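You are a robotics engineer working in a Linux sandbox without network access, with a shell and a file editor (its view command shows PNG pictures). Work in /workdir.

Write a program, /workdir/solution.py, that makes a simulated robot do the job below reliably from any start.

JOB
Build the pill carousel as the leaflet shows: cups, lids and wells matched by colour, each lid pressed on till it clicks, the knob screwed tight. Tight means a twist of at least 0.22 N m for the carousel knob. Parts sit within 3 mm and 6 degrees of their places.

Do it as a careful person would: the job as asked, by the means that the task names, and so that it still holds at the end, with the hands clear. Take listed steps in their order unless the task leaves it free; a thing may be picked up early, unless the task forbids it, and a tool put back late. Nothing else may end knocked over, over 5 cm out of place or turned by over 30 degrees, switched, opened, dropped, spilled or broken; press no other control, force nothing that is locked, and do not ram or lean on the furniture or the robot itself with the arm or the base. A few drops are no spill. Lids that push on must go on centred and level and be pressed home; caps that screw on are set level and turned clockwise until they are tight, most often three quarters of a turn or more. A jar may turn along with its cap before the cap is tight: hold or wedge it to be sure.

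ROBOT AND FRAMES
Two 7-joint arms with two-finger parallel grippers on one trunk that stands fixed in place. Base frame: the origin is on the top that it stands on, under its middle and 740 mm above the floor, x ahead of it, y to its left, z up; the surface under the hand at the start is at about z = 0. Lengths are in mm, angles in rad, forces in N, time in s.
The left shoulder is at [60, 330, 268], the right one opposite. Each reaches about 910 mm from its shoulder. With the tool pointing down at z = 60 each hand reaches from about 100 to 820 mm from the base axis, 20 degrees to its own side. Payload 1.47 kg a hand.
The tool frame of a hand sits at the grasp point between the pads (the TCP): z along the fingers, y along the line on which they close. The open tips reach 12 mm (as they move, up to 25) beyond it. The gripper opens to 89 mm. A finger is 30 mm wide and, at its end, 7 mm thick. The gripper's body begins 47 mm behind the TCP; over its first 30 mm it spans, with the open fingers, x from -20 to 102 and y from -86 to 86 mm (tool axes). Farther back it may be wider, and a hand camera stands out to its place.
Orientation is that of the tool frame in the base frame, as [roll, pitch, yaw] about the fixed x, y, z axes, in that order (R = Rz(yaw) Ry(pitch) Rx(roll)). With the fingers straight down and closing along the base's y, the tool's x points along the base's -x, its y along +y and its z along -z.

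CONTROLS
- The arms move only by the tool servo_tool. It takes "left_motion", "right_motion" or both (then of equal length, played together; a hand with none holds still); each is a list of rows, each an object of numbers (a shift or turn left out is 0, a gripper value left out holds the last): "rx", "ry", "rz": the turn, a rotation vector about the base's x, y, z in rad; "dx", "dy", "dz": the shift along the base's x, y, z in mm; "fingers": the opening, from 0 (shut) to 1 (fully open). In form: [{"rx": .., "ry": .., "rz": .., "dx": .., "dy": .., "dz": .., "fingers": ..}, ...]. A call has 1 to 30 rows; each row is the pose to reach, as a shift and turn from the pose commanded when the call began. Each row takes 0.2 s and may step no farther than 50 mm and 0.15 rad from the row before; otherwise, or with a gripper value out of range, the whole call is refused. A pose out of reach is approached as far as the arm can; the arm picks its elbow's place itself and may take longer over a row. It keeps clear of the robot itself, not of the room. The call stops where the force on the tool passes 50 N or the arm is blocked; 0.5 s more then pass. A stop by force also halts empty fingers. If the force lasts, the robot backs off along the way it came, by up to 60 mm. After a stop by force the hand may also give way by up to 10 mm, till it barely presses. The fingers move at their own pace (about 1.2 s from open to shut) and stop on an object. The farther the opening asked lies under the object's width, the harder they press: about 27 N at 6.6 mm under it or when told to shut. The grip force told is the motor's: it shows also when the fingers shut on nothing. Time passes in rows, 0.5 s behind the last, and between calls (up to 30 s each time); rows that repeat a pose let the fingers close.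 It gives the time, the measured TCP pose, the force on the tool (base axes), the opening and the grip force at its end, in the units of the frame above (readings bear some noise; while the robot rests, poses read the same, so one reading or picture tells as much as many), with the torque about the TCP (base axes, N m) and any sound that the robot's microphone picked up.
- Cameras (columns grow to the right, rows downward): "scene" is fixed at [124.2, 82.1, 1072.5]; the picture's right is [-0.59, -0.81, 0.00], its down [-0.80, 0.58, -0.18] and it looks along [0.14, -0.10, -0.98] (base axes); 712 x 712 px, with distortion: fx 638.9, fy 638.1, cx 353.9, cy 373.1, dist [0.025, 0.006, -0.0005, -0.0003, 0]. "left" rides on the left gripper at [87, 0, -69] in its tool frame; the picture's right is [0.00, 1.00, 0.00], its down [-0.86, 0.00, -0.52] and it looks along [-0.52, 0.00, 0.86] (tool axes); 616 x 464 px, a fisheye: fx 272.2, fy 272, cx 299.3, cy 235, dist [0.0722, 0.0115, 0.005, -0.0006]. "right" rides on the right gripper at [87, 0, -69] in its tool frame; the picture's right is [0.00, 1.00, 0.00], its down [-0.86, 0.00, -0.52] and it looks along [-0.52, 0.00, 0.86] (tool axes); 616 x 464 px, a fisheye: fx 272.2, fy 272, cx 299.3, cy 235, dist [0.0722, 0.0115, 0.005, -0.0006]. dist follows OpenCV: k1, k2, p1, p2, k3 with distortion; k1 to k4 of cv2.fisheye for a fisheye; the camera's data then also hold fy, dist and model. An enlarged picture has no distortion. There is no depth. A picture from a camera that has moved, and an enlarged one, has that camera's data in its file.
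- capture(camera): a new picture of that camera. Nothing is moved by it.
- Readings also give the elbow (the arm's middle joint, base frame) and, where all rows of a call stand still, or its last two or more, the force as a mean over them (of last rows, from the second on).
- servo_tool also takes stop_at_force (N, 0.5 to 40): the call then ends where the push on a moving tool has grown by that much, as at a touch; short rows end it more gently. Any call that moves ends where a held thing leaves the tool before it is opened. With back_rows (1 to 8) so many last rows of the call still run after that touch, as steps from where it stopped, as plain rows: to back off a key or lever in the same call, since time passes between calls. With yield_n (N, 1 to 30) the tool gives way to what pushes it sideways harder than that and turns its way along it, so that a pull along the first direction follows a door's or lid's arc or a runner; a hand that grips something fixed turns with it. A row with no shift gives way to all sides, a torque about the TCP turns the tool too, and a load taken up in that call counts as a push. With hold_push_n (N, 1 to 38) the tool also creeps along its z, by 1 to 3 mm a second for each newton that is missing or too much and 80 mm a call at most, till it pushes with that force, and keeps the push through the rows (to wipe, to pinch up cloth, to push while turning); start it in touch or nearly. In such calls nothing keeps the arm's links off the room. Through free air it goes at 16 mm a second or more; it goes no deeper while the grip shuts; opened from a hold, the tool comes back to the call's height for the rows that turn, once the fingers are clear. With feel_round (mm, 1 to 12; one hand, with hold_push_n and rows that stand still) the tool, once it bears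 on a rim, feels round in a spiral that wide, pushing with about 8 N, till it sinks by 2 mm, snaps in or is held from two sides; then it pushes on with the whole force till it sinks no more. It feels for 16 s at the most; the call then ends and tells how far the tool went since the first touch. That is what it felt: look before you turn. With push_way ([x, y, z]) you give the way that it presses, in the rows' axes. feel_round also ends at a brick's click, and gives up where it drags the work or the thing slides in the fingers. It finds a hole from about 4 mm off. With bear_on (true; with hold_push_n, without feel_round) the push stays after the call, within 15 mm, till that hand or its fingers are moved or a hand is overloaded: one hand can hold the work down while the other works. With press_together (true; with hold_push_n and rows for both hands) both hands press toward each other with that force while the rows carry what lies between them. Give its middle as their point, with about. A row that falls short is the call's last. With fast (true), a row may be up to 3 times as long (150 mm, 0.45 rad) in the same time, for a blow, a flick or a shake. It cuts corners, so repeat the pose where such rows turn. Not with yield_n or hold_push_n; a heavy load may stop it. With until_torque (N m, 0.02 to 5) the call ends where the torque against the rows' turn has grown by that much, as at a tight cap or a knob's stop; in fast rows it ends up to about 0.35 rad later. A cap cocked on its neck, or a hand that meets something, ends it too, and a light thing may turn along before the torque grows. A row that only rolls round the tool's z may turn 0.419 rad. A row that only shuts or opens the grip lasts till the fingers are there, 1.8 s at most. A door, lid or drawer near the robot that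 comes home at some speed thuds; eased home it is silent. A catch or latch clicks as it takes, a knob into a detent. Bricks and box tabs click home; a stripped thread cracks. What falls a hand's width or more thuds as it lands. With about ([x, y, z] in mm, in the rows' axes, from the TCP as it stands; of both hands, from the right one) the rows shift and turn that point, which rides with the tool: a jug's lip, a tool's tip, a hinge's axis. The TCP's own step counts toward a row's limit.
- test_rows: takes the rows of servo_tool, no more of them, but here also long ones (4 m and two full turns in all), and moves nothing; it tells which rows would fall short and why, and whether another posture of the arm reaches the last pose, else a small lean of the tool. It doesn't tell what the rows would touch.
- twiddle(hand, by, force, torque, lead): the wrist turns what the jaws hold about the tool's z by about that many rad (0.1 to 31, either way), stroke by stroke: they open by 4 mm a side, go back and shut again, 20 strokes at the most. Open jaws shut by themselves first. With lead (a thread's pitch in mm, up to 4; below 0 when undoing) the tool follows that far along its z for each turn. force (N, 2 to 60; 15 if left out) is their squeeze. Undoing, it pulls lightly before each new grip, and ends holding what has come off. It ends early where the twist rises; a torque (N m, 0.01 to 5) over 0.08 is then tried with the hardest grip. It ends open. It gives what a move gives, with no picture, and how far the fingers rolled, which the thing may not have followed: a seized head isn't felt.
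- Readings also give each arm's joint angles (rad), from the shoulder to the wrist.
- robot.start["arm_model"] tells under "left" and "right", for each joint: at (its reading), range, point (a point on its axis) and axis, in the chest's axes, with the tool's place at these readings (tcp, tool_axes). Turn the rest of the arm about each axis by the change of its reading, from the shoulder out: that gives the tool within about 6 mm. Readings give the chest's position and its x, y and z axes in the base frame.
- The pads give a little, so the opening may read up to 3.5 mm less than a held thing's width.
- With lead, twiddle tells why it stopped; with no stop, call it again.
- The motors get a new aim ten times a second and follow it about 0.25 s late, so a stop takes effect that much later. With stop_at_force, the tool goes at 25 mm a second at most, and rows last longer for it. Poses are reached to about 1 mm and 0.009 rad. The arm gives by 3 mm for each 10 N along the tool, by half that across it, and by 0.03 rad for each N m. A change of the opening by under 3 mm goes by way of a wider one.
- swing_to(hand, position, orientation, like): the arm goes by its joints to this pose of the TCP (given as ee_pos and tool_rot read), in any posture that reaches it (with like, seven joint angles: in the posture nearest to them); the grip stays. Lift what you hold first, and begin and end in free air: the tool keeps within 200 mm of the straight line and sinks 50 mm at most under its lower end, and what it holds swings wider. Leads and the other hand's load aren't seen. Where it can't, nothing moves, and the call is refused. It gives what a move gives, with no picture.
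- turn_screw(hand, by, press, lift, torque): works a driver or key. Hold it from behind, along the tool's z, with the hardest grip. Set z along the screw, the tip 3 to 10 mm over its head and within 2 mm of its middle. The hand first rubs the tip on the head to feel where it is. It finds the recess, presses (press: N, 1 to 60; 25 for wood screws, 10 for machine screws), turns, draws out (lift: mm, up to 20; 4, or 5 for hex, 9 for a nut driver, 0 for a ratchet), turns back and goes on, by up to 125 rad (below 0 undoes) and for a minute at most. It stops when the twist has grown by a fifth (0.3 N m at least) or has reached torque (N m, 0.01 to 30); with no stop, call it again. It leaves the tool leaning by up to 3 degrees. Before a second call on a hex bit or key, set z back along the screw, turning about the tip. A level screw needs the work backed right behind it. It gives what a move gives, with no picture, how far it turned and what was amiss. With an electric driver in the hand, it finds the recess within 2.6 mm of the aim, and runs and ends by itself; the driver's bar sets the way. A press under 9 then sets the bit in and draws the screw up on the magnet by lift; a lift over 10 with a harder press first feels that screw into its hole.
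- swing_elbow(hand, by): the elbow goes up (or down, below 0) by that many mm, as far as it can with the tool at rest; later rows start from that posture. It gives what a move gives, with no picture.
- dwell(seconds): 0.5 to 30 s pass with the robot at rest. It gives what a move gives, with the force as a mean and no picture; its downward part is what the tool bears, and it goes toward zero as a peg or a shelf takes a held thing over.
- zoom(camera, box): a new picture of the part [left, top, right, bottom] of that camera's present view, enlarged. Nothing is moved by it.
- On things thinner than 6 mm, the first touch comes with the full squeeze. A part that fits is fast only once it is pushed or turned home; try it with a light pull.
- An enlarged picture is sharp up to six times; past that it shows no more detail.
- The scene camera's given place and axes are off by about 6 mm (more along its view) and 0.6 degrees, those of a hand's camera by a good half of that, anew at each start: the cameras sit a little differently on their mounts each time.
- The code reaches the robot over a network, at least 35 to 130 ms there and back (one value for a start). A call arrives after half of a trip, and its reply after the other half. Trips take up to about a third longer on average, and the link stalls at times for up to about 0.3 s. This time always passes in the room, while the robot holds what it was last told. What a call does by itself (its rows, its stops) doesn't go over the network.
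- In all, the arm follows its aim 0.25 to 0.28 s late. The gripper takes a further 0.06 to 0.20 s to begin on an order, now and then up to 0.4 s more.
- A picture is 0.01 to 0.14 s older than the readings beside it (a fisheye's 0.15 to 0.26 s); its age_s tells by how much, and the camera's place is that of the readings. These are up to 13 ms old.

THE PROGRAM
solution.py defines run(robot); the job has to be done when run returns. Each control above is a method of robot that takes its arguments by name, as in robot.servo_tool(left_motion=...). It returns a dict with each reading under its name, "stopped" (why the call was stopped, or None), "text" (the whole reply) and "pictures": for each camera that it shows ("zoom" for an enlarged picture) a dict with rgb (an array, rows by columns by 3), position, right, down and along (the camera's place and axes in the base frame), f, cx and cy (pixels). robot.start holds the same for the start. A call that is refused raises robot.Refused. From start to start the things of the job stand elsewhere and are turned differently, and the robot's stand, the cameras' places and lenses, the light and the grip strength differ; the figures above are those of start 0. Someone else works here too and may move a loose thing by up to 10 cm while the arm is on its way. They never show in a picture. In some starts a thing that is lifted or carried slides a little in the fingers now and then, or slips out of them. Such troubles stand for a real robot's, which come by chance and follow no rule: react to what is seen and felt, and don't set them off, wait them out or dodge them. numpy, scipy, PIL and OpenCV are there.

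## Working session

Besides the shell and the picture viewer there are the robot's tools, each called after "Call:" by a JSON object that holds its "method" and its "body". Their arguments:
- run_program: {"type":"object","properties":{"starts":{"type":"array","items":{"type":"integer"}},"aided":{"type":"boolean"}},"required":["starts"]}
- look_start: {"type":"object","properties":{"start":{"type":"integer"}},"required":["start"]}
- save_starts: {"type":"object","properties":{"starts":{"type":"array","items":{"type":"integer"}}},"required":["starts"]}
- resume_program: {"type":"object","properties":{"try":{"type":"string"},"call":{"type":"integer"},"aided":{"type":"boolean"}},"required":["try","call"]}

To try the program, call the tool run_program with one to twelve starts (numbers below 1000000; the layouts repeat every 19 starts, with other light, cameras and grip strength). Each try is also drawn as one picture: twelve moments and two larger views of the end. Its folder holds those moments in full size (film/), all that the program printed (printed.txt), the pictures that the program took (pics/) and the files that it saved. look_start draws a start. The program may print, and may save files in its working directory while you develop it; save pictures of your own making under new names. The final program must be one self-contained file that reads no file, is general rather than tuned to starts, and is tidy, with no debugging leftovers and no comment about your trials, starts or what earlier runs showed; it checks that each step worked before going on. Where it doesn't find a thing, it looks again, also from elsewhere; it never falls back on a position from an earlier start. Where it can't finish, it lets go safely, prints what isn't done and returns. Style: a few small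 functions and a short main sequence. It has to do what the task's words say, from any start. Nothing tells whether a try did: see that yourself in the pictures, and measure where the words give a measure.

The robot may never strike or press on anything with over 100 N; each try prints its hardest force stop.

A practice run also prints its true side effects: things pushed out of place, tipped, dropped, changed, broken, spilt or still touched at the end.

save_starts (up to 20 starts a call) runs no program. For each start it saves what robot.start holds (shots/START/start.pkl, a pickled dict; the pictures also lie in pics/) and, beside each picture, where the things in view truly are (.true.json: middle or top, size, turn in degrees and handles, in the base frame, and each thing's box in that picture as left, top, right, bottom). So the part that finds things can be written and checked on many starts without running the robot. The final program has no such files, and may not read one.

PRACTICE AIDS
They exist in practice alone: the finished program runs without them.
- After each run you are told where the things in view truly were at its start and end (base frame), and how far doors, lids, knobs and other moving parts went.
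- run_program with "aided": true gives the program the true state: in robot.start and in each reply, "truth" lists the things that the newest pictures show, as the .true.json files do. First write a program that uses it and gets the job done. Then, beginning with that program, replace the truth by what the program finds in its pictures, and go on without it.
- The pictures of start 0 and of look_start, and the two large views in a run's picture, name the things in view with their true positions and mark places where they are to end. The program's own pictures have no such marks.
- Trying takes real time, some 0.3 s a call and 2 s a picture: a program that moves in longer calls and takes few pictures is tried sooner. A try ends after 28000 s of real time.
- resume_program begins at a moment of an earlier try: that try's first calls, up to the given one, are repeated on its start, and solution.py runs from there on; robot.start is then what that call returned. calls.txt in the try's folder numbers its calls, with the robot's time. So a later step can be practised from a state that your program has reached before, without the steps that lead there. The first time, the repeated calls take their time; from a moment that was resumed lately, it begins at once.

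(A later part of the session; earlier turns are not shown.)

```bash
cd /workdir; cat src/e_room.py src/f_hand.py src/g_job.py
```

```text
# ---------------------------------------------------------------- the room

FIXTURES = [(60, 330, 63, 14), (60, -330, 63, 14), (-10, 330, 35, 70), (-10, -330, 35, 70),   # the arms' feet
            (0, 0, 58, 30), (10, 0, 45, 115), (55, 0, 40, 115), (-20, 0, 45, 1000), (-80, 0, 45, 1000)]   # the mast


class Room:
    """What a hand may not hit: the walls round the table, and upright cylinders (x, y, radius, top) on it."""
    STEP, LEVELS = 8, np.arange(0, 300, 20)

    def __init__(self, views, things):
        self.points = grid((-160, -1000), (1000, 1000), self.STEP)
        self.free = np.zeros((len(self.LEVELS), *self.points.shape[:2]), bool)
        self.things, self.clutter = things, None
        self.carve(views)
        _, labels, sizes, _ = cv2.connectedComponentsWithStats(self.free[0].astype(np.uint8))
        table = self.points[labels == 1 + sizes[1:, cv2.CC_STAT_AREA].argmax()]
        self.back, self.right = table[:, 0].max(), table[:, 1].min()
        self.list_clutter()

    def carve(self, views):
        """Frees the space through which these views see bare table."""
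        for view in views:
            table = view.table()
            self.free |= [view.sample(self.points + level * UP, table) > 0 for level in self.LEVELS]

    def list_clutter(self):
        """Turns what stands on the table, apart from the parts and the robot, into cylinders."""
        x, y = self.points[..., 0], self.points[..., 1]
        top = np.cumprod(~self.free, axis=0).sum(0) * 20.0 * (x < self.back - 16) * (y > self.right + 16)
        for px, py, radius, height in [c for thing in self.things for c in thing.cylinders()]:
            distance = np.hypot(x - px, y - py)
            top[(distance < radius + 10) | (distance < radius + height + 10) & (top < height + 30)] = 0
        from_arm = np.hypot(x - 60, abs(y) - 330)
        top[from_arm < 220] = top[from_arm < 220].clip(0, 120)
        top[(from_arm < 90) | (x < 100) & (abs(y) < 70)] = 0

        def broad(cells, size):
            return cv2.morphologyEx(cells.astype(np.uint8), cv2.MORPH_OPEN, np.ones(size), borderValue=0)

        leaflet = cv2.dilate(broad((top > 0) & (x > 400) & (y < 200), (7, 37)), np.ones((3, 9))) * (top > 0)
        top[leaflet > 0] = (np.cumsum(leaflet, 0) * self.STEP * 2.3).clip(0, 300)[leaflet > 0]   # it leans back
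        boxes = broad((top > 0) & (leaflet == 0) & (x > 150) & (from_arm > 220), (17, 17))
        top[cv2.dilate(boxes, np.ones((45, 7))) > 0] = 300   # a box may have a clear lid that stands open
        cells = np.dstack([x - self.STEP / 2, y - self.STEP / 2, 0 * x + self.STEP, cv2.dilate(top, np.ones((2, 2)))])
        self.clutter = cells[::2, ::2][cells[::2, ::2, 3] > 0]

    def core(self):
        """The middles of the clutter's cylinders: what is seen there is no part of the carousel."""
        return [(x, y, 0, top) for x, y, _, top in self.clutter]

    def clearance(self, balls, without=None):
        """The least distance from these balls to the walls and to the things on the table."""
        things = np.vstack([self.clutter, FIXTURES, *(c for thing in self.things if thing is not without for c in thing.cylinders())])
        margin = things[:, 2:3] + balls[:, 3].max() + 40
        things = things[((things[:, :2] + margin > balls[:, :2].min(0)) & (things[:, :2] - margin < balls[:, :2].max(0))).all(1)]
        beside = np.linalg.norm(balls[:, None, :2] - things[:, :2], axis=-1) - things[:, 2]
        above = balls[:, 2:3] - things[:, 3]
        apart = np.hypot(beside.clip(0), above.clip(0)) + np.maximum(beside, above).clip(None, 0)
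        walls = np.minimum(self.back - balls[:, 0], balls[:, 1] - self.right)
        return (np.minimum(apart.min(1, initial=np.inf), walls) - balls[:, 3]).min()


# ---------------------------------------------------------------- moving

HOVER = 175   # height of the TCP on its way: what it carries clears the post and the clutter
ROOMY = 12    # more clearance than this is of no further use


@dataclass
class Grip:
    """How a part is held, for setting it down."""
    foot: np.ndarray   # the point under its middle on which it comes to stand, in the tool's axes
    yaw: float         # its yaw against the tool's
    tilt: float        # of the tool
    width: float       # between the pads


class Hand:
    """One arm with its gripper and camera."""

    def __init__(self, job, name):
        self.job, self.name, self.side = job, name, 1 if name == 'right' else -1
        self.shoulder = np.array([60.0, -330 * self.side, 268])
        self.limits = np.array(job.robot.start['arm_model'][name]['range'])
        self.lens = lens = job.robot.start['pictures'][name]
        camera = self.axes.T @ np.c_[lens['right'], lens['down'], lens['along']]
        self.mount = np.r_[(lens['position'] - self.position) @ self.axes, Rotation.from_matrix(camera).as_rotvec()]
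        self.first_view = View(self, lens)
        work_area = grid((150, -450), (500, 300), 10)
        seen = self.first_view.sample(work_area, self.first_view.unhidden) > 0
        self.table_tint = np.median(tint(self.first_view.sample(work_area)[seen]), axis=0)
        self.white = np.zeros(2)
        self.held, self.grip = None, None   # the part in the hand, and how it is held
        self.rest = self.joints             # the posture in which this arm waits while the other works
        self.commanded = self.position, self.axes

    def reading(self, what):
        return np.array(self.job.reply[f'{self.name}_{what}'], float)

    position = property(lambda self: self.reading('ee_pos'))
    axes = property(lambda self: Rotation.from_euler('xyz', self.reading('tool_rot')).as_matrix())
    joints = property(lambda self: self.reading('joint angles'))
    gap = property(lambda self: float(self.reading('finger_gap')))
    yaw = property(lambda self: bearing(-self.axes[:, 0]))
    resting = property(lambda self: abs(self.joints - self.rest).max() < 0.1)
    other = property(lambda self: next(hand for hand in self.job.hands if hand is not self))

    def balls(self, q, gap=None):
        """The arm and the gripper in a posture."""
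        axes, position = joint_frames(self, q)[-1]
        return np.vstack([arm_balls(self, q), gripper_balls(position, axes, self.gap if gap is None else gap)])

    def load_balls(self, q):
        """What the hand holds, in a posture."""
        axes, position = joint_frames(self, q)[-1]
        foot, radius = position + axes @ self.grip.foot, self.held.kind.radius
        rim = [np.r_[foot + (COVER_RADIUS - 5) * heading(angle), 8] for angle in np.arange(0, 6.2, 0.25)]
        return np.array([np.r_[foot + radius * UP / 2, radius]] + rim * (self.held.kind is COVER))

    def clearance(self, q, gap=None, without=None):
        """How far the arm in this posture keeps from the room, from itself and from the other arm."""
        balls = self.balls(q, gap)
        balls[:3 * len(LINKS), 3] += 8
        balls[balls[:, 3] < 10, 3] -= self.job.leeway
        body = balls[6:][balls[6:, 3] > 10]
        return min(ROOMY, self.job.room.clearance(balls[6:], without), (body[:, 2] - body[:, 3]).min() - 3,
                   ball_distance(balls[27:], balls[:12]) + 8, ball_distance(balls[18:27], balls[:9]) + 4,
                   ball_distance(balls, self.other.balls(self.other.rest)) - 5)

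    def carrying_clearance(self, q):
        return min(self.clearance(q), self.job.room.clearance(self.load_balls(q)) if self.held else ROOMY)

    def drawn_in(self, q, reach, height):
        """The posture with the hand at this reach and height, at the bearing and roll of another; None if there is none."""
        way = heading(bearing(joint_frames(self, q)[-1][1] - self.shoulder))
        via = posture(self, self.shoulder * (1, 1, 0) + reach * way + height * UP, pointing_down(bearing(-way)))
        return None if via is None else np.r_[via[:6], q[6]]

    def clear_ways(self, goal):
        """The clear ways to a posture, as lists of postures: direct, with the hand drawn in, or by a random detour."""
        start, random = self.joints, self.job.random
        enough = min(self.carrying_clearance(start), self.carrying_clearance(goal), 9) - 4
        lowest = min(self.position[2], HOVER) - 35

        def clear(postures):
            steps = [q for a, b in zip(postures, postures[1:]) for q in np.linspace(a, b, 2 + int(abs(b - a).max() / 0.06))]
            return all(joint_frames(self, q)[-1][1][2] > lowest and self.carrying_clearance(q) > enough
                       for q in random.permutation(steps))

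        detours = [[]]
        for reach, height in TUCKED, (430, 270), (300, 260):
            out, middle, back = (self.drawn_in(q, reach, height) for q in (start, (start + goal) / 2, goal))
            detours += [out], [back], [middle], [out, back]
        for spread in np.linspace(0, 0.5, 300):
            via = start + random.random(7) * (goal - start) + random.normal(0, spread, 7)
            detours.append([via.clip(self.limits[:, 0] + 0.1, self.limits[:, 1] - 0.1)])
        return ([*vias, goal] for vias in detours if all(via is not None for via in vias) and clear([start, *vias, goal]))

    def swing(self, q, halvings=1):
        """Swings straight to a posture, in halves if the robot refuses the whole; tells whether it did."""
        axes, position = joint_frames(self, q)[-1]
        try:
            self.job.call('swing_to', hand=self.name, position=position.tolist(), like=q.tolist(),
                          orientation=Rotation.from_matrix(axes).as_euler('xyz').tolist())
        except Refusal:
            print('  refused', self.name, halvings, self.joints, q, position, self.held)  #DBG
            return halvings > 0 and all(self.swing(via, halvings - 1) for via in ((self.joints + q) / 2, q))
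        print('  DIVERTED', q, self.joints) if abs(self.joints - q).max() > 0.5 else 0  #DBG
        arrived = np.linalg.norm(self.position - position) < 10 and not self.job.reply['stopped']
        self.commanded = (position, axes) if arrived else (self.position, self.axes)
        self.check_held()
        if not arrived:
            raise Trouble(f'the {self.name} arm stopped on its way')
        return True

    def travel(self, *goals):
        """Goes to the first of these postures to which there is a clear way that the robot takes."""
        self.other.retire()
        for goal in goals:
            for passed_over in range(2):
                way = next(islice(self.clear_ways(goal), passed_over, None), None)
                if way is None:
                    break
                if all(self.swing(q) for q in way):
                    return
        raise Trouble(f'the {self.name} arm has no clear way')

    def check_held(self):
        part = self.held
        if part and not -4 < self.gap - self.grip.width < 2:
            self.held = None
            raise Trouble(f'{part} is not in the fingers')

    def visit(self, position, yaw):
        """Goes to a pose with the fingers down, if it is clear; tells whether it did."""
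        q = posture(self, position, pointing_down(yaw))
        if q is not None and self.clearance(q) > 5:
            self.travel(q)
            return True
        return False

    def choose_rest(self):
        """Waits from now on with the hand drawn in, as far to its own side as the walls allow."""
        for way in heading(-self.side * np.arange(0.7, -0.5, -0.1)):
            q = posture(self, self.shoulder * (1, 1, 0) + TUCKED[0] * way + TUCKED[1] * UP, pointing_down(bearing(-way)))
            if q is not None and self.job.room.clearance(self.balls(q)[6:]) > 20:
                self.travel(q)
                break
        self.rest = self.joints

    def retire(self):
        if not self.resting:
            self.travel(self.rest)
            self.rest = self.joints

    def move(self, position=None, axes=None, gap=None, step=40, pause=0, **options):
        """Moves the TCP in a straight line, in rows of this step, and sets the opening; gives the reply."""
        goal = [old if new is None else new.copy() for old, new in zip(self.commanded, (position, axes))]
        shift, turn = goal[0] - self.commanded[0], Rotation.from_matrix(goal[1] @ self.commanded[1].T).as_rotvec()
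        count = int(np.clip(max(np.linalg.norm(shift) / step, np.linalg.norm(turn) / 0.12) + 1, 1, 30 - pause))
        rows = [dict(zip(('dx', 'dy', 'dz', 'rx', 'ry', 'rz'), (np.r_[shift, turn] * min(k / count, 1)).tolist()))
                for k in range(1, count + pause + 1)]
        if gap is not None:
            rows = [dict(row, fingers=min(gap / 89, 1)) for row in rows]
        before = self.commanded[0], self.joints  #DBG
        reply = self.job.call('servo_tool', **{f'{self.name}_motion': rows}, **options)
        self.job.moves.append((self.name, reply['time'], shift, turn, len(rows), options, *before, self.position, self.joints, bool(reply['stopped']), self.reading('wrist_force')))  #DBG
        self.commanded = (self.position, self.axes) if reply['stopped'] or 'hold_push_n' in options else goal
        self.check_held()
        return reply

    def lift(self):
        self.move(np.r_[self.commanded[0][:2], max(HOVER, self.position[2])], step=20)

    def look(self, centre=None, radius=None):
        """A whole picture, or an enlarged one of a ball of this radius."""
        self.job.settle()
        self.job.calls += 1  #DBG
        if centre is None:
            return View(self, self.job.robot.capture(camera=self.name)['pictures'][self.name])
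        wide = View(self, self.lens)
        middle, half = wide.pixels(centre), 1.1 * self.lens['f'] * radius / np.linalg.norm(centre - wide.eye)
        size = self.lens['rgb'].shape[1::-1]
        box = np.r_[np.clip(middle - half, 0, np.subtract(size, 60)), np.clip(middle + half, 60, size)]
        return View(self, self.job.robot.zoom(camera=self.name, box=box.astype(int).tolist())['pictures']['zoom'])


class Job:
    """The robot, its latest readings and what it knows of the table."""

    def __init__(self, robot):
        self.robot, self.reply, self.settled = robot, robot.start, True
        self.hands = [Hand(self, 'right'), Hand(self, 'left')]
        self.base, self.room = Base(), Room([hand.first_view for hand in self.hands], [])
        order = 'green yellow orange red grey pink purple blue'.split()
        self.parts = [Part(kind, colour) for kind in (CUP, LID) for colour in order]
        self.parts += [Part(SLEEVE, 'white'), Part(COVER, 'white'), Part(KNOB, 'black')]
        self.failures, self.random = 0, np.random.default_rng(0)   # after a failure, the choice of grips is shuffled
        self.leeway = 0   # how far the fingers may be planned into the map's margins
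        self.log, self.moves, self.calls = [], [], 0  #DBG

    loose = property(lambda self: [part for part in self.parts if part not in self.base.fitted])

    def call(self, control, **arguments):
        self.calls += 1  #DBG
        try:
            self.reply, self.settled = getattr(self.robot, control)(**arguments), control == 'dwell'
        except self.robot.Refused as refusal:
            raise Refusal(f'{control} was refused: {refusal}') from None
        for line in self.reply['text'].split('\n'):  #DBG
            if not line.startswith(('left_', 'right_', 'time', 'chest', 'left joints', 'right joints', 'hardest', 'stops so', 'head pan')) and 'grew' not in line and 'changed by as much' not in line and 'snap' not in line: print('   >', self.reply['time'], control, line[:200])  #DBG
        return self.reply

    def settle(self):
        if not self.settled:
            self.call('dwell', seconds=0.5)

    def table_grid(self):
        return grid((-130, self.room.right), (self.room.back, self.base.pose[1] + 620), 2)
```

```bash
cd /workdir; cat src/h_steps.py
```

```text
# ---------------------------------------------------------------- looking round

def look_round(hand):
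    """Whole pictures from high over this arm's side of the table, the last from its resting place."""
    views = []
    for inward, reach, look in (1.0, TUCKED[0], np.pi), (0.2, 420, 1.6):
        way = hand.side * inward
        if hand.visit(hand.shoulder * (1, 1, 0) + reach * heading(way) + TUCKED[1] * UP, way - hand.side * look):
            views.append(hand.look())
    hand.retire()
    return views + [hand.look()]


def look_elsewhere(hand):
    """Whole pictures from some places, picked at random, over this arm's side of the table."""
    views = []
    for inward, reach, look in hand.job.random.uniform((-0.6, 300, -np.pi), (1.4, 480, np.pi), (6, 3)):
        if hand.visit(hand.shoulder * (1, 1, 0) + reach * heading(hand.side * inward) + 290 * UP, look):
            views.append(hand.look())
    return views


def look_at_base(hand, base):
    """Close views of the base from several sides and heights, and whole pictures from the higher ones."""
    close, whole = [], []
    for turn, aside, height in (0, 50, 250), (1.6, -50, HOVER), (-1.0, -50, HOVER), (-2.4, 50, 220):
        yaw = bearing(hand.shoulder - base.pose[:3]) + turn
        inward = heading(bearing(hand.shoulder - base.pose[:3]))
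        if any(hand.visit(base.pose[:3] + aside * heading(yaw + np.pi / 2) + nearer * inward + height * UP, yaw)
               for nearer in (0, 50, 100)):
            close.append(hand.look(base.pose[:3] + DISC_TOP * UP, 115))
            whole += [hand.look()] if height > HOVER else []
    return close, whole


def spot_base(job, views):
    """Puts the base where these whole pictures show its outline best."""
    points = grid((50, job.room.right), (job.room.back, 500), 3)
    job.base.pose[:3] = points.reshape(-1, 3)[ring_evidence(views, points, BASE_RADIUS, DISC_TOP).argmax()]


def map_table(job, views):
    """Finds the parts and the clutter in these whole pictures."""
    find_parts(views, job.parts, job.base.cylinders(), job.table_grid())
    job.room = Room(views, [job.base, *job.parts])


def review_parts(job):
    """Finds the loose parts that stand upright anew, as one may have been moved into the way of another."""
    views = [view for hand in job.hands for view in look_round(hand) + look_elsewhere(hand)]
    find_parts(views, [part for part in job.loose if not part.fallen], job.base.cylinders() + job.room.core(), job.table_grid())


def survey(job):
    """Finds the base, calibrates both cameras on it, and maps the table."""
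    views = [hand.first_view for hand in job.hands]
    for hand in job.hands:
        hand.choose_rest()
    for hand in job.hands:
        views += look_round(hand)
    job.room = Room(views, [])
    spot_base(job, views)
    map_table(job, views)
    for hand in job.hands:
        for _ in range(3):
            close, whole = look_at_base(hand, job.base)
            if calibrate(hand, close, job.base):
                break
            spot_base(job, look_round(hand))
        else:
            raise Trouble(f'the {hand.name} camera does not find the base')
        views += whole
    map_table(job, views)
    for hand in job.hands * 2:
        if any(part.pose is None for part in job.parts):
            views += look_elsewhere(hand)
            map_table(job, views)
    job.room.clutter = job.room.clutter[job.room.clutter[:, 3] > 80]   # a part that is still missing is among the low things
    for part in job.parts:
        if part.pose is None:
            part.pose, part.fallen = search(job, part), True
            part.merit = 0  #DBG
    job.room = Room(views, job.room.things)
    job.log += [dump(view, 'survey') for view in views]  #DBG
    print('  found', ' '.join(f'{p.colour[:2]}{p.kind.name[0]}:' + (f'{p.merit:.2f}' if p.pose is not None else 'NONE') for p in job.loose))  #DBG


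# ---------------------------------------------------------------- taking a part

YAWS = np.radians(np.arange(0, 360, 10))
SWIVELS = 0, 0.4, -0.4, 0.8, -0.8, 1.2, -1.2
OPENING = 14      # the open fingers are so much wider than a part
OVER_PARTS = 60   # finger tips at this height clear every loose part


def grasp_pose(kind, foot, yaw, tilt):
    """The tool's pose that grips a part standing on this foot."""
    axes = pointing_down(yaw, tilt)
    tips = foot + (kind.tips + 15 * abs(np.sin(tilt))) * UP + 18 * axes[:, 2] * (1, 1, 0)
    return tips - FINGER_TIP * axes[:, 2], axes


def way_down(hand, part, position, axes, width):
    """The cheapest clear way down to a pose of the tool at a part: its cost and the posture above; None if there is none."""
    best = None
    for swivel in SWIVELS:
        if best and best[0] < 6 * abs(swivel) - ROOMY + 2:
            break
        high = posture(hand, np.r_[position[:2], HOVER], axes, swivel)
        if high is not None and (way := straight_way(hand, high, position)):
            room = min(hand.clearance(q, width + OPENING, part) for q in way)
            cost = 6 * abs(swivel) + 0.5 * abs(high[6]) - room + hand.job.random.uniform(0, 2 * hand.job.failures)
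            if room > 1.5 and (best is None or cost < best[0]):
                best = cost, high
    return best


def approaches(hand, part, pose, tilt):
    """The clear ways down to a part that stands in this pose, by the index of their yaw."""
    ways = [way_down(hand, part, *grasp_pose(part.kind, pose[:3], yaw, tilt), 2 * part.kind.radius) for yaw in YAWS + pose[3]]
    return {index: way for index, way in enumerate(ways) if way}


def plan_carry(job, part, goals, tilt=0.0):
    """The cheapest carry with this tilt to one of these poses: its cost, the hand, the posture to start from, the pose."""
    plans = []
    for hand in job.hands:
        takes = approaches(hand, part, part.pose, tilt)
        effort = np.linalg.norm(part.pose[:3] - hand.shoulder) / 100 + 2 * hand.resting
        for goal in goals if takes else ():
            puts = approaches(hand, part, goal, tilt)
            plans += [(takes[a][0] + puts[b][0] + effort, hand, takes[a][1], goal) for a, b in product(takes, puts)
                      if a == b or part.kind is not COVER or goal[2] == 0]
    return min(plans, key=lambda plan: plan[0], default=None)


def free_spots(job, part):
    """Poses on the table with room round them and in easy reach, the nearest to the part first."""
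    points = grid((180, job.room.right), (520, job.base.pose[1] + 420), 25).reshape(-1, 3)
    radius = max(r for _, _, r, _ in Part(part.kind, part.colour, np.zeros(6)).cylinders())
    spots = [point for point in points if min(np.linalg.norm(point[:2] - hand.shoulder[:2]) for hand in job.hands) > 270
             and min(job.room.clearance(np.array([[*point[:2], z, radius]]), part) for z in (5, 60)) > 32]
    here = job.base.pose[:3] if part.pose is None else part.pose[:3]
    return [np.r_[spot, 0, 0, 0] for spot in sorted(spots, key=lambda spot: np.linalg.norm(spot - here))]


def find_room(job, part, planner):
    """What a planner gives; for a part that lies against something, the fingers' margins shrink till it finds a way."""
    try:
        for job.leeway in range(0, 16, 2):
            if plan := planner():
                print('  leeway', job.leeway) if job.leeway else 0  #DBG
                return plan
    finally:
        job.leeway = 0
    raise Trouble(f'no hand can reach {part}')


def choose_carry(job, part):
    """Hand, posture and goal for the next carry: to its seat if a hand can do that upright, else to a free spot."""
    seat = job.base.seat(part)
    best = plan_carry(job, part, [seat])
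    if best is None or best[0] > 0:
        spots = [spot for spot in free_spots(job, part)[:24:6] if plan_carry(job, replace(part, pose=spot), [seat])]
        for tilt in 0, -0.25, 0.25, -0.45, 0.45, -0.6, 0.6, -0.75, 0.75:
            plan, penalty = plan_carry(job, part, spots, tilt), 6 + 10 * abs(tilt)
            if plan and (best is None or plan[0] + penalty < best[0]):
                best = plan[0] + penalty, *plan[1:]
            if best and best[0] < 0:
                break
    return best and best[1:]


def sight(hand, part, radius):
    """Measures a part's pose anew from close by."""
    view = hand.look(part.pose[:3] + part.kind.height * UP / 2, radius)
    hand.job.log.append(dump(view, 'take', part, part.pose))  #DBG
    part.pose = part.locate(view)
    if part.pose is None:
        raise Trouble(f'{part} is not where it was')
    return view


def descend(hand, position, **options):
    if hand.move(position, step=4, stop_at_force=5, **options)['stopped']:
        raise Trouble('the fingers met something on their way down')


def pick_up(hand, part, position, grip):
    """Lowers the open fingers to a position, takes the part in this grip and lifts it."""
    for over in part.kind.height - part.kind.tips + 4, 0:
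        descend(hand, position + over * UP)
    hand.move(gap=0)
    hand.held, hand.grip = part, replace(grip, foot=grip.foot + (position - hand.position) @ hand.axes * (1, 0, 1))
    print(f'{hand.job.reply["time"]:.0f} take', part, hand.name, part.pose, getattr(part, 'note', ''), 'tilt %.2f' % np.arcsin(hand.axes[2, 0]), 'gap', hand.gap, 'grip', hand.grip)  #DBG
    part.pose = None
    hand.check_held()
    hand.lift()


def take(job, part):
    """Picks an upright part up; gives the hand, and the pose to bring it to: its seat or, at first, a free spot."""
    hand, above, goal = find_room(job, part, lambda: choose_carry(job, part))
    hand.travel(above)
    if part.kind is COVER:
        view = sight(hand, part, 105)
        part.pose[3] = part.notch(view, part.pose)
        hand, above, goal = find_room(job, part, lambda: choose_carry(job, part))
        hand.travel(above)
    axes = hand.commanded[1]
    yaw, tilt = bearing(-axes[:, 0]), np.arcsin(axes[2, 0])
    position, _ = grasp_pose(part.kind, part.pose[:3], yaw, tilt)
    descend(hand, position + (OVER_PARTS - part.kind.tips) * UP, gap=2 * part.kind.radius + OPENING, pause=2)
    sight(hand, part, 40)
    position, _ = grasp_pose(part.kind, part.pose[:3], yaw, tilt)
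    pick_up(hand, part, position, Grip((part.pose[:3] - position) @ axes, part.pose[3] - yaw, tilt, 2 * part.kind.radius))
    return hand, goal


def postures_over(hand, part, grip, goal, yaws=YAWS):
    """The postures from which a part in this grip can be lowered to a goal, with one of these yaws; best first."""
    ways = [way_down(hand, part, goal[:3] - axes @ grip.foot, axes, grip.width) for axes in (pointing_down(yaw - grip.yaw, grip.tilt) for yaw in yaws)]
    return [q for _, q in sorted(filter(None, ways), key=lambda way: way[0] + 0.5 * abs(way[1][6] - hand.joints[6]))][:6]


def let_go(hand):
    hand.held = None
    hand.move(gap=hand.gap + 13, pause=2)
    hand.lift()


def set_down(hand, spots, yaws=YAWS):
    """Sets the held part on the first of these free spots of the table that the hand can reach."""
    part = hand.held
    spot, postures = next(((spot, ways) for spot in spots if (ways := postures_over(hand, part, hand.grip, spot, yaws))), (None, []))
    hand.travel(*postures)
    position = spot[:3] - hand.axes @ hand.grip.foot
    hand.move(position + 20 * UP)
    hand.move(position - 8 * UP, step=2, stop_at_force=3)
    part.pose = np.r_[spot[:3], hand.yaw + hand.grip.yaw, 0, 0]
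    let_go(hand)


def empty_hands(job):
    """Raises the hands; what one still holds is set down on the table."""
    for hand in job.hands:
        if hand.held:
            hand.lift()
            set_down(hand, free_spots(job, hand.held)[::3])
        elif hand.position[2] < HOVER - 5:
            let_go(hand)


# ---------------------------------------------------------------- fitting a part

def look_for_base(job, hand):
    """Locates the base from where the hand is; gives the view."""
    for view in (hand.look(job.base.pose[:3] + 35 * UP, radius) for radius in (112, 260)):
        pose = job.base.locate(view)
        job.log.append(dump(view, 'base', None, job.base.pose, len(job.base.fitted)))  #DBG
        if pose is not None:
            job.base.pose = pose
            return view
    raise Trouble('the base is not in sight')


def held_pose(hand):
    """The pose of the part in the hand, checked by sight."""
    part = hand.held
    expected = np.r_[hand.position + hand.axes @ hand.grip.foot, hand.yaw + hand.grip.yaw, 0, 0]
    view = hand.look(expected[:3] + part.kind.height * UP / 2, 100 if part.kind is COVER else 38)
    hand.job.log.append(dump(view, 'held', part, expected))  #DBG
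    pose, share = fit_outline(view, part.outline(), expected, [0, 1, 2], (2, 1.5, 1.2, 1.2))
    print('     held %.2f' % share, (pose[:3] - expected[:3]) @ hand.axes)  #DBG
    if share < 0.45 or np.linalg.norm(pose - expected) > 3:
        raise Trouble(f'{part} has slid in the fingers')
    return np.r_[pose[:2], expected[2:]] if part.kind in (CUP, LID) else expected


def aim(job, hand):
    """Goes over the held part's seat and measures both; gives the tool's pose that has the part seated."""
    part, base = hand.held, job.base
    for _ in range(3):
        planned = base.seat(part)
        hand.travel(*postures_over(hand, part, hand.grip, planned, [planned[3]] if part.kind is COVER else YAWS + hand.grip.yaw))
        view = look_for_base(job, hand)
        seat = base.seat(part)
        if np.linalg.norm(seat[:2] - planned[:2]) < 10 and abs(wrap(seat[3] - planned[3])) < 0.1:
            break
    if part.kind is LID:
        seat[:2] += fit_outline(view, outline(base.rim(part.colour)), base.pose, [0, 1], (1.5, 1))[0][:2] - base.pose[:2]
    print('     base', base.pose[[0, 1, 3]], base.note)  #DBG
    pose = held_pose(hand)
    turn = turn_z(wrap(seat[3] - pose[3]) * (part.kind is COVER))
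    return seat[:3] - turn @ (pose[:3] - hand.position), pointing_down(bearing(-turn @ hand.axes[:, 0]))


def insert(job, hand):
    """Lowers the held part into or onto its seat; a lid is pressed till it clicks."""
    part, kind = hand.held, hand.held.kind
    position, axes = aim(job, hand)
    hand.move(position + (kind.entry - kind.seat + 15) * UP, axes, step=20)
    position, heard = position + kind.thread * UP, ''
    for beyond, force in [(6, 15), (10, 20), (14, 25)] if kind is LID else [(7, 4)] * 3:
        heard += hand.move(position - beyond * UP, step=2, stop_at_force=force)['text']
        print('     in', hand.position - position, hand.reading('wrist_force'), 'snap' in heard)  #DBG
        if hand.position[2] - position[2] > (1 if kind.thread else 1.5):
            heard += hand.move(pause=8, hold_push_n=10, feel_round=3)['text']
            print('     felt', hand.position - position, hand.reading('wrist_force'))  #DBG
            position[:2] = hand.position[:2]
        elif kind is not LID or 'snap' in heard:
            return
    raise Trouble(f'{part} does not go home')


def check_seated(job, hand, part):
    """Looks whether the part that was let go sits in its place; if not, it counts as loose again."""
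    view = look_for_base(job, hand)
    seat = job.base.seat(part)
    _, share = fit_outline(view, outline(job.base.rim(part.colour)), job.base.pose, [0, 1], (2, 1.2))
    twist = wrap(part.notch(view, seat) - seat[3]) if part.kind is COVER else 0
    print('     seated %.2f' % share, 'notch %.1f' % np.degrees(twist) if twist else '')  #DBG
    if share < 0.3 or abs(twist) > np.radians(3.5):
        job.base.fitted.remove(part)
        part.pose = seat
        raise Trouble(f'{part} does not sit right')
```

```bash
cd /workdir; cat src/i_fall.py src/k_knob.py src/m_main.py src/z_exp.py
```

```text
# ---------------------------------------------------------------- a part that has fallen or was moved

NEUTRALS = {'grey': (-9, 0.3), 'white': (-0.6, 9), 'black': (-9, -0.3)}   # their range of brightness against the table


def body(kind):
    """Radius and height of the cylinder that makes a part's silhouette."""
    return (COVER_RADIUS, 4.5) if kind is COVER else (kind.radius, kind.height)


def half_height(radius, height, lean):
    """How high the middle of a leaning cylinder is over its lowest point."""
    return radius * abs(np.sin(lean)) + height / 2 * abs(np.cos(lean))


def lean_pose(middle, height, lean, toward):
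    """The pose of a part with this middle, its top leaning toward a bearing."""
    axis = np.sin(lean) * heading(toward) + np.cos(lean) * UP
    return np.r_[middle - height / 2 * axis, toward, lean * heading(toward + np.pi / 2)[:2]]


def contour(view, middle, axis, radius, height):
    """Points round the silhouettes that cylinders, given as rows of middles and axes, have in a view."""
    half, side = np.linspace(0, np.pi, 14), np.linspace(1, -1, 6)[1:-1]
    angle, level = np.r_[half, [np.pi] * 4, half + np.pi, [0] * 4], np.r_[[1] * 14, side, [-1] * 14, -side]
    axis = axis * np.sign(((view.eye - middle) * axis).sum(1, keepdims=True))
    across = np.cross(axis, middle - view.eye)
    across /= np.linalg.norm(across, axis=1, keepdims=True) + 1e-9
    weights = np.c_[radius * np.cos(angle), radius * np.sin(angle), level * height / 2]
    return middle[:, None] + weights @ np.stack([across, np.cross(across, axis), axis], 1)


def likeness(job, view, part):
    """For each pixel: 1 where it looks like the part and no known thing explains that, -1 on bare table."""
    table, seen = view.table() > 0, (tint(view.rgb) - view.hand.white)[..., None, :]
    palette = np.array([SHADES[colour][:2] for colour in COLOURS] + [view.hand.table_tint - view.hand.white])
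    strength = ((seen * palette).sum(-1) / (palette ** 2).sum(-1)).clip(0.7, 1.2)
    nearest = np.linalg.norm(seen - strength[..., None] * palette, axis=-1).argmin(-1)
    own, alike = nearest == COLOURS.index('grey' if part.colour in NEUTRALS else part.colour), [part.colour]
    other = np.where(table, -1, -0.3)
    if part.colour in NEUTRALS:
        light = np.log((view.rgb.mean(-1) + 1) / view.table_light())
        other[light < -0.4] = 0   # their shaded sides take on the table's tint
        own &= (light > NEUTRALS[part.colour][0]) & (light < NEUTRALS[part.colour][1])
        if part.kind is KNOB:
            own, table = own | (light < -1.3), table & (light > -1.3)
        alike = [] if part.kind is KNOB else NEUTRALS
    result = np.where(own & ~table, 1, other) * view.unhidden
    for x, y, radius, top in (c for thing in job.room.things if thing is not part for c in thing.cylinders(alike)):
        if radius != BASE_RADIUS or part.colour == 'white':
            pixels = view.pixels(contour(view, np.array([[x, y, top / 2]]), UP[None], radius + 2, top + 2)).clip(-1e4, 1e4)
            result[(cv2.fillPoly(np.uint8(0 * table), pixels.astype(np.int32), 1) > 0) & (result > -1)] = 0
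    return result.astype(np.float32)


def likely_places(job, views, part):
    """Points at which these whole pictures show a patch of the part's look and size, best first."""
    points, (radius, height) = job.table_grid()[::2, ::2], body(part.kind)
    size = np.sqrt(radius * max(radius, height / 2)) / 4   # in steps of the grid
    allowed = np.ones(points.shape[:2], bool)
    for x, y, r, _ in [*job.room.core(), *FIXTURES]:
        allowed &= np.hypot(points[..., 0] - x, points[..., 1] - y) > r + 10
    images, places = [likeness(job, view, part) for view in views], []
    for level in 12, 40, 70:
        total, weights = 0, 0.3
        for view, image in zip(views, images):
            patch, seen = (view.sample(points + level * UP, layer) for layer in (image.clip(0), np.float32(image != 0)))
            inner, outer, seen = (cv2.GaussianBlur(layer, (0, 0), k * size) for layer, k in ((patch, 0.5), (patch, 2), (seen, 0.5)))
            weight = seen * (300 / np.linalg.norm(points - view.eye, axis=-1).clip(300)) ** 3
            total, weights = total + weight * (inner - outer) / (seen + 0.1), weights + weight
        over_base = np.linalg.norm(points - job.base.pose[:3], axis=-1) < BASE_RADIUS + radius
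        places += peaks(total / weights * (allowed & (over_base | (level < 20))), points + level * UP, 0.12)
    print('  places', [(round(float(s), 2), p) for s, p in sorted(places, key=lambda place: -place[0])[:4]])  #DBG
    return [point for _, point in sorted(places, key=lambda place: -place[0])]


def views_round(job, place, radius):
    """Enlarged pictures of a place from up to three sides."""
    views, taken = [], []
    for hand in sorted(job.hands, key=lambda hand: np.linalg.norm(place - hand.shoulder) + 150 * hand.resting):
        for yaw in hand.yaw + np.radians([0, 120, -120, 150, -150, 90, -90, 180, 60, -60, 30, -30]):
            if len(views) < 3 and all(abs(wrap(yaw - other)) > 1.4 for other in taken) and any(
                    hand.visit(place - back * heading(yaw) + (HOVER + 10) * UP - place[2] * UP / 2, yaw) for back in (60, 10, 120, -50)):
                views.append(hand.look(place, radius))
                taken.append(yaw)
    return views


def edge_images(view):
    """A close view's edges, as two layers each: sharp, and with a wide halo that leads a search to them."""
    edge = edge_field(cv2.resize(view.rgb, None, fx=0.25, fy=0.25, interpolation=cv2.INTER_AREA))
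    sharp = np.float32(np.dstack([edge.real, edge.imag]))
    return [cv2.resize(image, view.rgb.shape[1::-1]) * view.unhidden[..., None] for image in (sharp, 2 * cv2.GaussianBlur(sharp, (0, 0), 3))]


def edge_support(view, edges, loops):
    """For each closed row of points: how much of it lies along these edges (up to 1)."""
    step = (view.pixels(np.roll(loops, 1, 1)) - view.pixels(np.roll(loops, -1, 1))) @ (1, -1j) + 1e-9
    return ((view.sample(loops, edges) @ (1, 1j) * step.conj() ** 2).real / abs(step)).sum(1) / abs(step).sum(1)


def hollow_evidence(views, kind, pose):
    """Above 0 if the views show an opening, and so uneven light, in the end that this pose has on top; below if not."""
    disc = grid((-21, -21), (21, 21), 1)
    disc, top, evidence = disc[np.linalg.norm(disc, axis=-1) < kind.radius - 2] + kind.height * UP, placed(kind.height * UP, pose), 0
    for view in views:
        light = np.log(view.sample(placed(disc, pose)[None])[0].mean(-1) + 4)
        uneven = np.std(light - disc @ np.linalg.lstsq(disc, light, rcond=None)[0])
        facing = (view.eye - top) @ (top - pose[:3]) / kind.height / np.linalg.norm(view.eye - top)
        evidence += max(facing - 0.1, 0) * (min(uneven, 0.2) - 0.09)
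    print('     hollow %.3f' % evidence)  #DBG
    return evidence


def fit_silhouette(job, views, part, place):
    """The part's pose in these close views of a place, standing, lying or anyhow; None if it is not there."""
    radius, height = body(part.kind)
    images = [(view, cv2.GaussianBlur(likeness(job, view, part), (0, 0), 4), *edge_images(view)) for view in views]

    def middle(x, y, lift, lean, toward):
        return np.stack([x, y, lift + half_height(radius, height, lean)], -1)

    def evidence(values):
        """For columns of values: the likeness inside and round the silhouettes, and their support by sharp and wide edges."""
        centre, axis = middle(*values), np.sin(values[3])[:, None] * heading(values[4]) + np.cos(values[3])[:, None] * UP
        rows = []
        for view, colour, *edges in images:
            loop, inner, core, outer = (contour(view, centre, axis, k * radius + more, k * height + 2 * more)
                                        for k, more in ((1, 0), (1, -2), (0.5, 0), (1, 4)))
            rows.append([view.sample(np.hstack([inner, core[:, ::2]]), colour).mean(1), view.sample(outer, colour).clip(0).mean(1),
                         *(edge_support(view, image, loop) for image in edges)])
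        return np.mean(rows, axis=0)

    reach = [(place[k] - 30 - radius / 3, place[k] + 30 + radius / 3) for k in (0, 1)]
    attitudes = [(1, (0, 0), (0, 0), (0, 0)), (0.93, (0, 70), (0, 0.7 if part.kind is COVER else np.pi / 2), (-4, 4))]
    attitudes += [(1, (0, 0), (np.pi / 2, np.pi / 2), (-2, 2))] * (part.kind is not COVER)
    fits = [(weight, differential_evolution(lambda values: -np.dot((0.7, -0.4, 1, 1), evidence(values)), reach + bounds, strategy='rand1bin', seed=0,
                                            popsize=30, maxiter=150, tol=0.003, polish=False, vectorized=True, updating='deferred'))
            for weight, *bounds in attitudes]
    values = min(fits, key=lambda fit: fit[0] * fit[1].fun)[1].x
    inside, beside, support, _ = evidence(values[:, None])[:, 0]
    print('  silhouette', part, len(views), values, np.array([-fit.fun for _, fit in fits]), 'inside %.2f beside %.2f support %.2f' % (inside, beside, support))  #DBG
    if support + (inside - beside) / 2 < 0.7 or inside < -0.05:
        return None
    poses = [lean_pose(middle(*values), height, *way) for way in (values[3:], (np.pi - values[3], np.pi + values[4]))]
    pose = poses[int(part.kind.hollow * np.subtract(*(hollow_evidence(views, part.kind, pose) for pose in poses)) < 0)]
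    return pose if pose[4:].any() or part.colour_error(views, pose[:3]) < 1 else None


def inspect(job, part, place):
    """Looks at a place from all round; gives the part's pose there, or None."""
    views = views_round(job, place, 40 + body(part.kind)[0])
    job.log += [dict(dump(view, 'inspect', part, place), things=things_now(job)) for view in views]  #DBG
    pose = fit_silhouette(job, views, part, place) if len(views) > 1 else None
    return None if pose is None or any(np.hypot(x - pose[0], y - pose[1]) < 10 for x, y, *_ in job.room.core()) else pose


def search(job, part):
    """Looks for a part, from where the hands are and then from elsewhere; gives its pose."""
    views, tried = [], []
    at_work = [(lambda hand: [hand.look()], hand) for hand in job.hands if not hand.resting]
    for look, hand in at_work + list(product((look_round, look_elsewhere), job.hands)):
        views += look(hand)
        job.log += [dict(dump(view, 'search', part), things=things_now(job)) for view in views if not hasattr(view, 'logged') and not setattr(view, 'logged', 1)]  #DBG
        for place in likely_places(job, views, part)[:4]:
            if all(np.linalg.norm((place - other)[:2]) > 25 for other in tried):
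                tried.append(place)
                pose = inspect(job, part, place)
                if pose is not None:
                    return pose
    raise Trouble(f'{part} is not to be found')


def pinch(job, kind, line, stances):
    """A place for a part's middle, in the tool's axes, at which the pads cover enough of a line through it; None if none.

    In each stance, a tilt of the tool and a lean of the part, the finger tips stay over the part's lowest point."""
    x, z = np.mgrid[-30:31:2, 0:40:1].reshape(2, -1)
    along = np.linspace(-line, line, int(2 * np.linalg.norm(line)))
    covered = ((abs(x + along[:, :1]) < 13) & (abs(z + along[:, 2:] - 10) < 13)).sum(0).clip(0, 22)
    for tilt, lean in stances:
        tips = half_height(kind.radius, kind.height, lean) - x * np.sin(tilt) - 15 * abs(np.sin(tilt)) - (FINGER_TIP - z) * np.cos(tilt)
        covered *= tips > 2 + 5 * (kind is COVER)
    merit = covered - 0.05 * np.hypot(x, z - 15) + job.random.uniform(0, 99 * job.leeway, len(x))
    best = (merit * (covered > 6)).argmax()
    return np.array([x[best], 0, z[best]]) if covered[best] > 6 else None


def grips(job, part, new_lean):
    """The best grips with which a part can be given a new lean, each as hand, posture above, position and grip."""
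    kind, axis, lean = part.kind, placed(UP, part.pose) - part.pose[:3], np.linalg.norm(part.pose[4:])
    middle, holds, plans = part.pose[:3] + kind.height / 2 * axis, [], []
    for yaw in part.pose[3] + YAWS[::3]:
        sideways = axis @ heading(yaw + np.pi / 2)
        if abs(sideways) < 0.15:   # across the part
            holds += [(yaw, wrap(new - np.arctan2(axis @ heading(yaw), axis[2])), np.pi * (new < 0), axis * kind.height / 2, 2 * kind.radius)
                      for new in {new_lean, -new_lean}]
        elif abs(sideways) > 0.99 and new_lean == np.pi / 2:   # from end to end
            holds.append((yaw, 0, np.sign(sideways) * np.pi / 2, heading(yaw) * kind.radius / 3, kind.height))
    for hand, (yaw, turn, own_yaw, line, width), tilt in product(job.hands, holds, np.arange(-0.7, 1.15, 0.1)):
        axes, new_tilt = pointing_down(yaw, tilt), tilt + turn
        offset = pinch(job, kind, line @ axes, [(tilt, lean), (new_tilt, new_lean)]) if -0.75 < new_tilt < 1.15 else None
        if offset is not None and (way := way_down(hand, part, middle - axes @ offset, axes, width)):
            foot = offset - half_height(kind.radius, kind.height, new_lean) * pointing_down(0, new_tilt)[2]
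            plans.append((way[0] + 4 * (tilt ** 2 + new_tilt ** 2), hand, way[1], middle - axes @ offset, Grip(foot, own_yaw, new_tilt, width)))
    return [plan[1:] for plan in sorted(plans, key=lambda plan: plan[0])[:8]]


def plan_righting(job, part, spots):
    """A grip, spot and yaws for setting a part down a quarter turn nearer to upright, or so nearly that it settles."""
    tipping = np.arctan2(part.kind.radius, part.kind.height / 2)
    lean, slack = (0, tipping / 2) if np.linalg.norm(part.pose[4:]) < 2.2 else (np.pi / 2, (np.pi / 2 - tipping) / 2)
    return next(((*plan, spot, YAWS) for new_lean in (lean, lean + slack) for plan in grips(job, part, new_lean)
                 for spot in spots if postures_over(plan[0], part, plan[3], spot)), None)


def plan_shift(job, part, spots):
    """A grip, spot and yaw for laying a part down as it is, but where it can be righted."""
    lean = np.pi / 2 if np.linalg.norm(part.pose[4:]) < 2.2 else np.pi
    middle, plans = half_height(part.kind.radius, part.kind.height, lean) * UP, grips(job, part, lean)
    for spot, yaw in product(spots, job.random.permutation(YAWS[::4])):
        plan = next((plan for plan in plans if postures_over(plan[0], part, plan[3], spot, [yaw])), None)
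        if plan and plan_righting(job, replace(part, pose=lean_pose(spot[:3] + middle, part.kind.height, lean, yaw)), spots):
            return *plan, spot, [yaw]
    return None


def turn_over(job, part):
    """Brings a fallen part nearer to upright; where no hand can do that, it is first laid where one can."""
    spots = [spot for spot in free_spots(job, part) if np.linalg.norm(spot[:2] - part.pose[:2]) > 50][:40:10]
    hand, above, position, grip, spot, yaws = find_room(job, part, lambda: plan_righting(job, part, spots) or plan_shift(job, part, spots))
    print('  turn', part, hand.name, part.pose, grip, 'shift' if len(yaws) == 1 else '', spot[:2])  #DBG
    hand.travel(above)
    hand.move(gap=grip.width + OPENING, pause=2)
    pick_up(hand, part, position, grip)
    set_down(hand, [spot, *spots], yaws)


def recover(job, part):
    """Finds a part that is not where it was, and stands it upright if it has fallen over."""
    for _ in range(5):
        seen = None if part.pose is None else inspect(job, part, part.pose[:3] + 15 * UP)
        part.fallen, part.pose = True, None
        part.pose = search(job, part) if seen is None else seen
        if not part.pose[4:].any():
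            part.fallen = False
            return
        turn_over(job, part)
    raise Trouble(f'{part} does not stand upright')


# ---------------------------------------------------------------- the knob

def hold_base(job, hand):
    """Presses the base's rim onto the table with the shut finger tips, between two wells; gives the way back."""
    plans = []
    for index, swivel, tilt in product(range(8), np.linspace(-1.4, 1.4, 15), (-0.65, -0.55, -0.8)):
        outward = heading(job.base.pose[3] + (index + 0.5) * np.pi / 4)
        axes = pointing_down(bearing(-outward), tilt)
        touch = job.base.pose[:3] + 100 * outward + DISC_TOP * UP - axes @ (15, 0, FINGER_TIP)
        high = posture(hand, touch - 140 * axes[:, 2], axes, swivel)
        if high is not None and (way := straight_way(hand, high, touch)):
            room = min(hand.clearance(q, 0, job.base) for q in way)
            cost = 3 * abs(swivel) + 30 * abs(tilt + 0.65) + abs(way[-1][4]) + abs(way[-1][5] - 0.6) - room
            plans += [(cost, high)] * int(room > 4)
    hand.move(gap=0)
    hand.travel(*[high for _, high in sorted(plans, key=lambda plan: plan[0])][:8])
    away, along = hand.commanded[0], hand.commanded[1][:, 2]
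    hand.move(away + 60 * along, step=20)
    for goal, must_touch in (away + 136 * along, False), (away + 136 * along - 8 * UP, True):
        if bool(hand.move(goal, step=4, stop_at_force=5)['stopped']) != must_touch:
            hand.move(away, step=20)
            raise Trouble(f'the {hand.name} hand does not find the rim of the base')
    hand.move(pause=8, hold_push_n=15, push_way=[0, 0, -1], bear_on=True)
    print('  holding', len(plans), np.arcsin(hand.axes[2, 0]), hand.position - (away + 140 * along), hand.reading('wrist_force'))  #DBG
    return away


def twiddle(hand, angle, torque):
    """Screws the knob by up to this angle; gives how far the fingers rolled and whether the twist reached the torque."""
    rolled, way = 0, np.sign(angle)
    for _ in range(8):
        reply = hand.job.call('twiddle', hand=hand.name, by=way * min(abs(angle) - rolled, 31), force=20, torque=torque, lead=way * PITCH)
        hand.commanded = hand.position, hand.axes
        rolled += abs(reply['fingers rolled'])
        if reply['stopped'] or rolled > abs(angle) - 0.3:
            break
    return rolled, 'torque asked' in str(reply['stopped'])


def screw_tight(job, hand):
    """Turns the knob down the post till it is tight, while the other hand keeps the base from turning."""
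    knob, turns = hand.held, 2 * np.pi * KNOB.thread / PITCH
    rest, hand.rest, away = hand.rest, hand.joints, None   # this hand stays while the other comes and goes
    try:
        with suppress(Trouble):
            away = hold_base(job, hand.other)
        hand.held = None
        rolled, reached = twiddle(hand, 1.35 * turns, 0.3)
        print('  rolled', rolled, reached, away is not None, hand.position)  #DBG
        if not reached or rolled < 0.7 * turns:
            twiddle(hand, -rolled - 6, 1)
            hand.move(gap=0)
            hand.held = knob
            raise Trouble(f'{knob} does not run down its thread')
        twiddle(hand, 0.5, 0.42)
    finally:
        hand.rest = hand.joints
        if away is not None:
            hand.other.move(away, step=20)
        with suppress(Trouble):
            hand.other.retire()
        hand.rest = rest


# ---------------------------------------------------------------- the whole job

GIVE_UP = 8   # failures with one part


def fit(job, part):
    """Brings a part to its seat, beginning anew when something goes wrong."""
    job.failures = 0
    while part in job.loose:
        try:
            empty_hands(job)
            if job.failures in (3, 6):
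                review_parts(job)
            if part.pose is None or part.fallen:
                recover(job, part)
            hand, goal = take(job, part)
            if goal[2] == 0:
                set_down(hand, [goal])
                hand, goal = take(job, part)
            insert(job, hand)
            if part.kind is KNOB:
                screw_tight(job, hand)
            job.base.fitted.append(part)
            let_go(hand)
            if part.kind in (CUP, SLEEVE, COVER):
                check_seated(job, hand, part)
        except Trouble as trouble:
            print('AGAIN', trouble)  #DBG
            job.failures += 1
            if job.failures > GIVE_UP:
                raise Trouble(f'{part} could not be fitted: {trouble}') from None


def stand_clear(job):
    """Lets go of everything and draws both hands back."""
    for step in [lambda: empty_hands(job)] * 2 + [hand.retire for hand in job.hands] * 2:
        with suppress(Trouble):
            step()


def run(robot):
    job = Job(robot)
    try:
        survey(job)
        for part in job.parts:
            fit(job, part)
    except Trouble as trouble:
        print(f'Stopped, as {trouble}. Not fitted:', ', '.join(map(str, job.loose)))
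    stand_clear(job)
def dump(v, tag, part=None, pose=None, fitted=None):
    return dict(tag=tag, hand=v.hand.name, tcp=v.tcp, axes=v.axes, gap=v.gap, lens=v.lens, part=part and (part.kind.name, part.colour), pose=None if pose is None else pose.copy(), fitted=fitted)


def things_now(job):
    return job.base.pose.copy(), len(job.base.fitted), [None if p.pose is None else p.pose.copy() for p in job.parts], job.room.back, job.room.right, job.room.clutter


def save_state(job, name):
    index = {id(p): k for k, p in enumerate(job.parts)}
    print('-- call', job.calls, 'state', name)
    pickle.dump(dict(calls=job.calls, reply={k: v for k, v in job.reply.items() if k != 'pictures'}, base=job.base.pose, fitted=[index[id(p)] for p in job.base.fitted], poses=[p.pose for p in job.parts],
                     room=(job.room.back, job.room.right, job.room.clutter),
                     hands=[(h.mount, h.white, h.rest, None, h.commanded, h.held and index[id(h.held)]) for h in job.hands]), open(f'state_{name}.pkl', 'wb'))


def load_state(robot, folder, name):
    class Proxy:
        start = pickle.load(open(f'/workdir/runs/{folder}/views.pkl', 'rb'))['start']
        def __getattr__(self, what): return getattr(robot, what)
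    job, S = Job(Proxy()), pickle.load(open(f'/workdir/runs/{folder}/state_{name}.pkl', 'rb'))
    job.reply, job.calls, job.base.pose, job.base.fitted, job.settled = S['reply'], S['calls'], S['base'], [job.parts[k] for k in S['fitted']], False
    for p, pose in zip(job.parts, S['poses']): p.pose = pose
    job.room.back, job.room.right, job.room.clutter = S['room']
    job.room.things = [job.base, *job.parts]
    for h, (h.mount, h.white, h.rest, h.grip, h.commanded, held) in zip(job.hands, S['hands']): h.held = None if held is None else job.parts[held]
    return job


RESUME = None


def run(robot):
    t0 = time.time()
    job = load_state(robot, *RESUME) if RESUME else Job(robot)
    try:
        if not RESUME:
            survey(job)
        for part in job.loose:
            save_state(job, len(job.base.fitted))
            fit(job, part)
        save_state(job, 19)
    except Trouble as trouble:
        print('TROUBLE', trouble)
    finally:
        stand_clear(job)
        print('\n' * 3000 + 'END', job.reply['time'], time.time() - t0, len(job.base.fitted))
        pickle.dump(dict(start=job.robot.start, views=job.log, moves=job.moves, mounts={h.name: (h.mount, h.white) for h in job.hands}, base=job.base.pose), open('views.pkl', 'wb'))
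```

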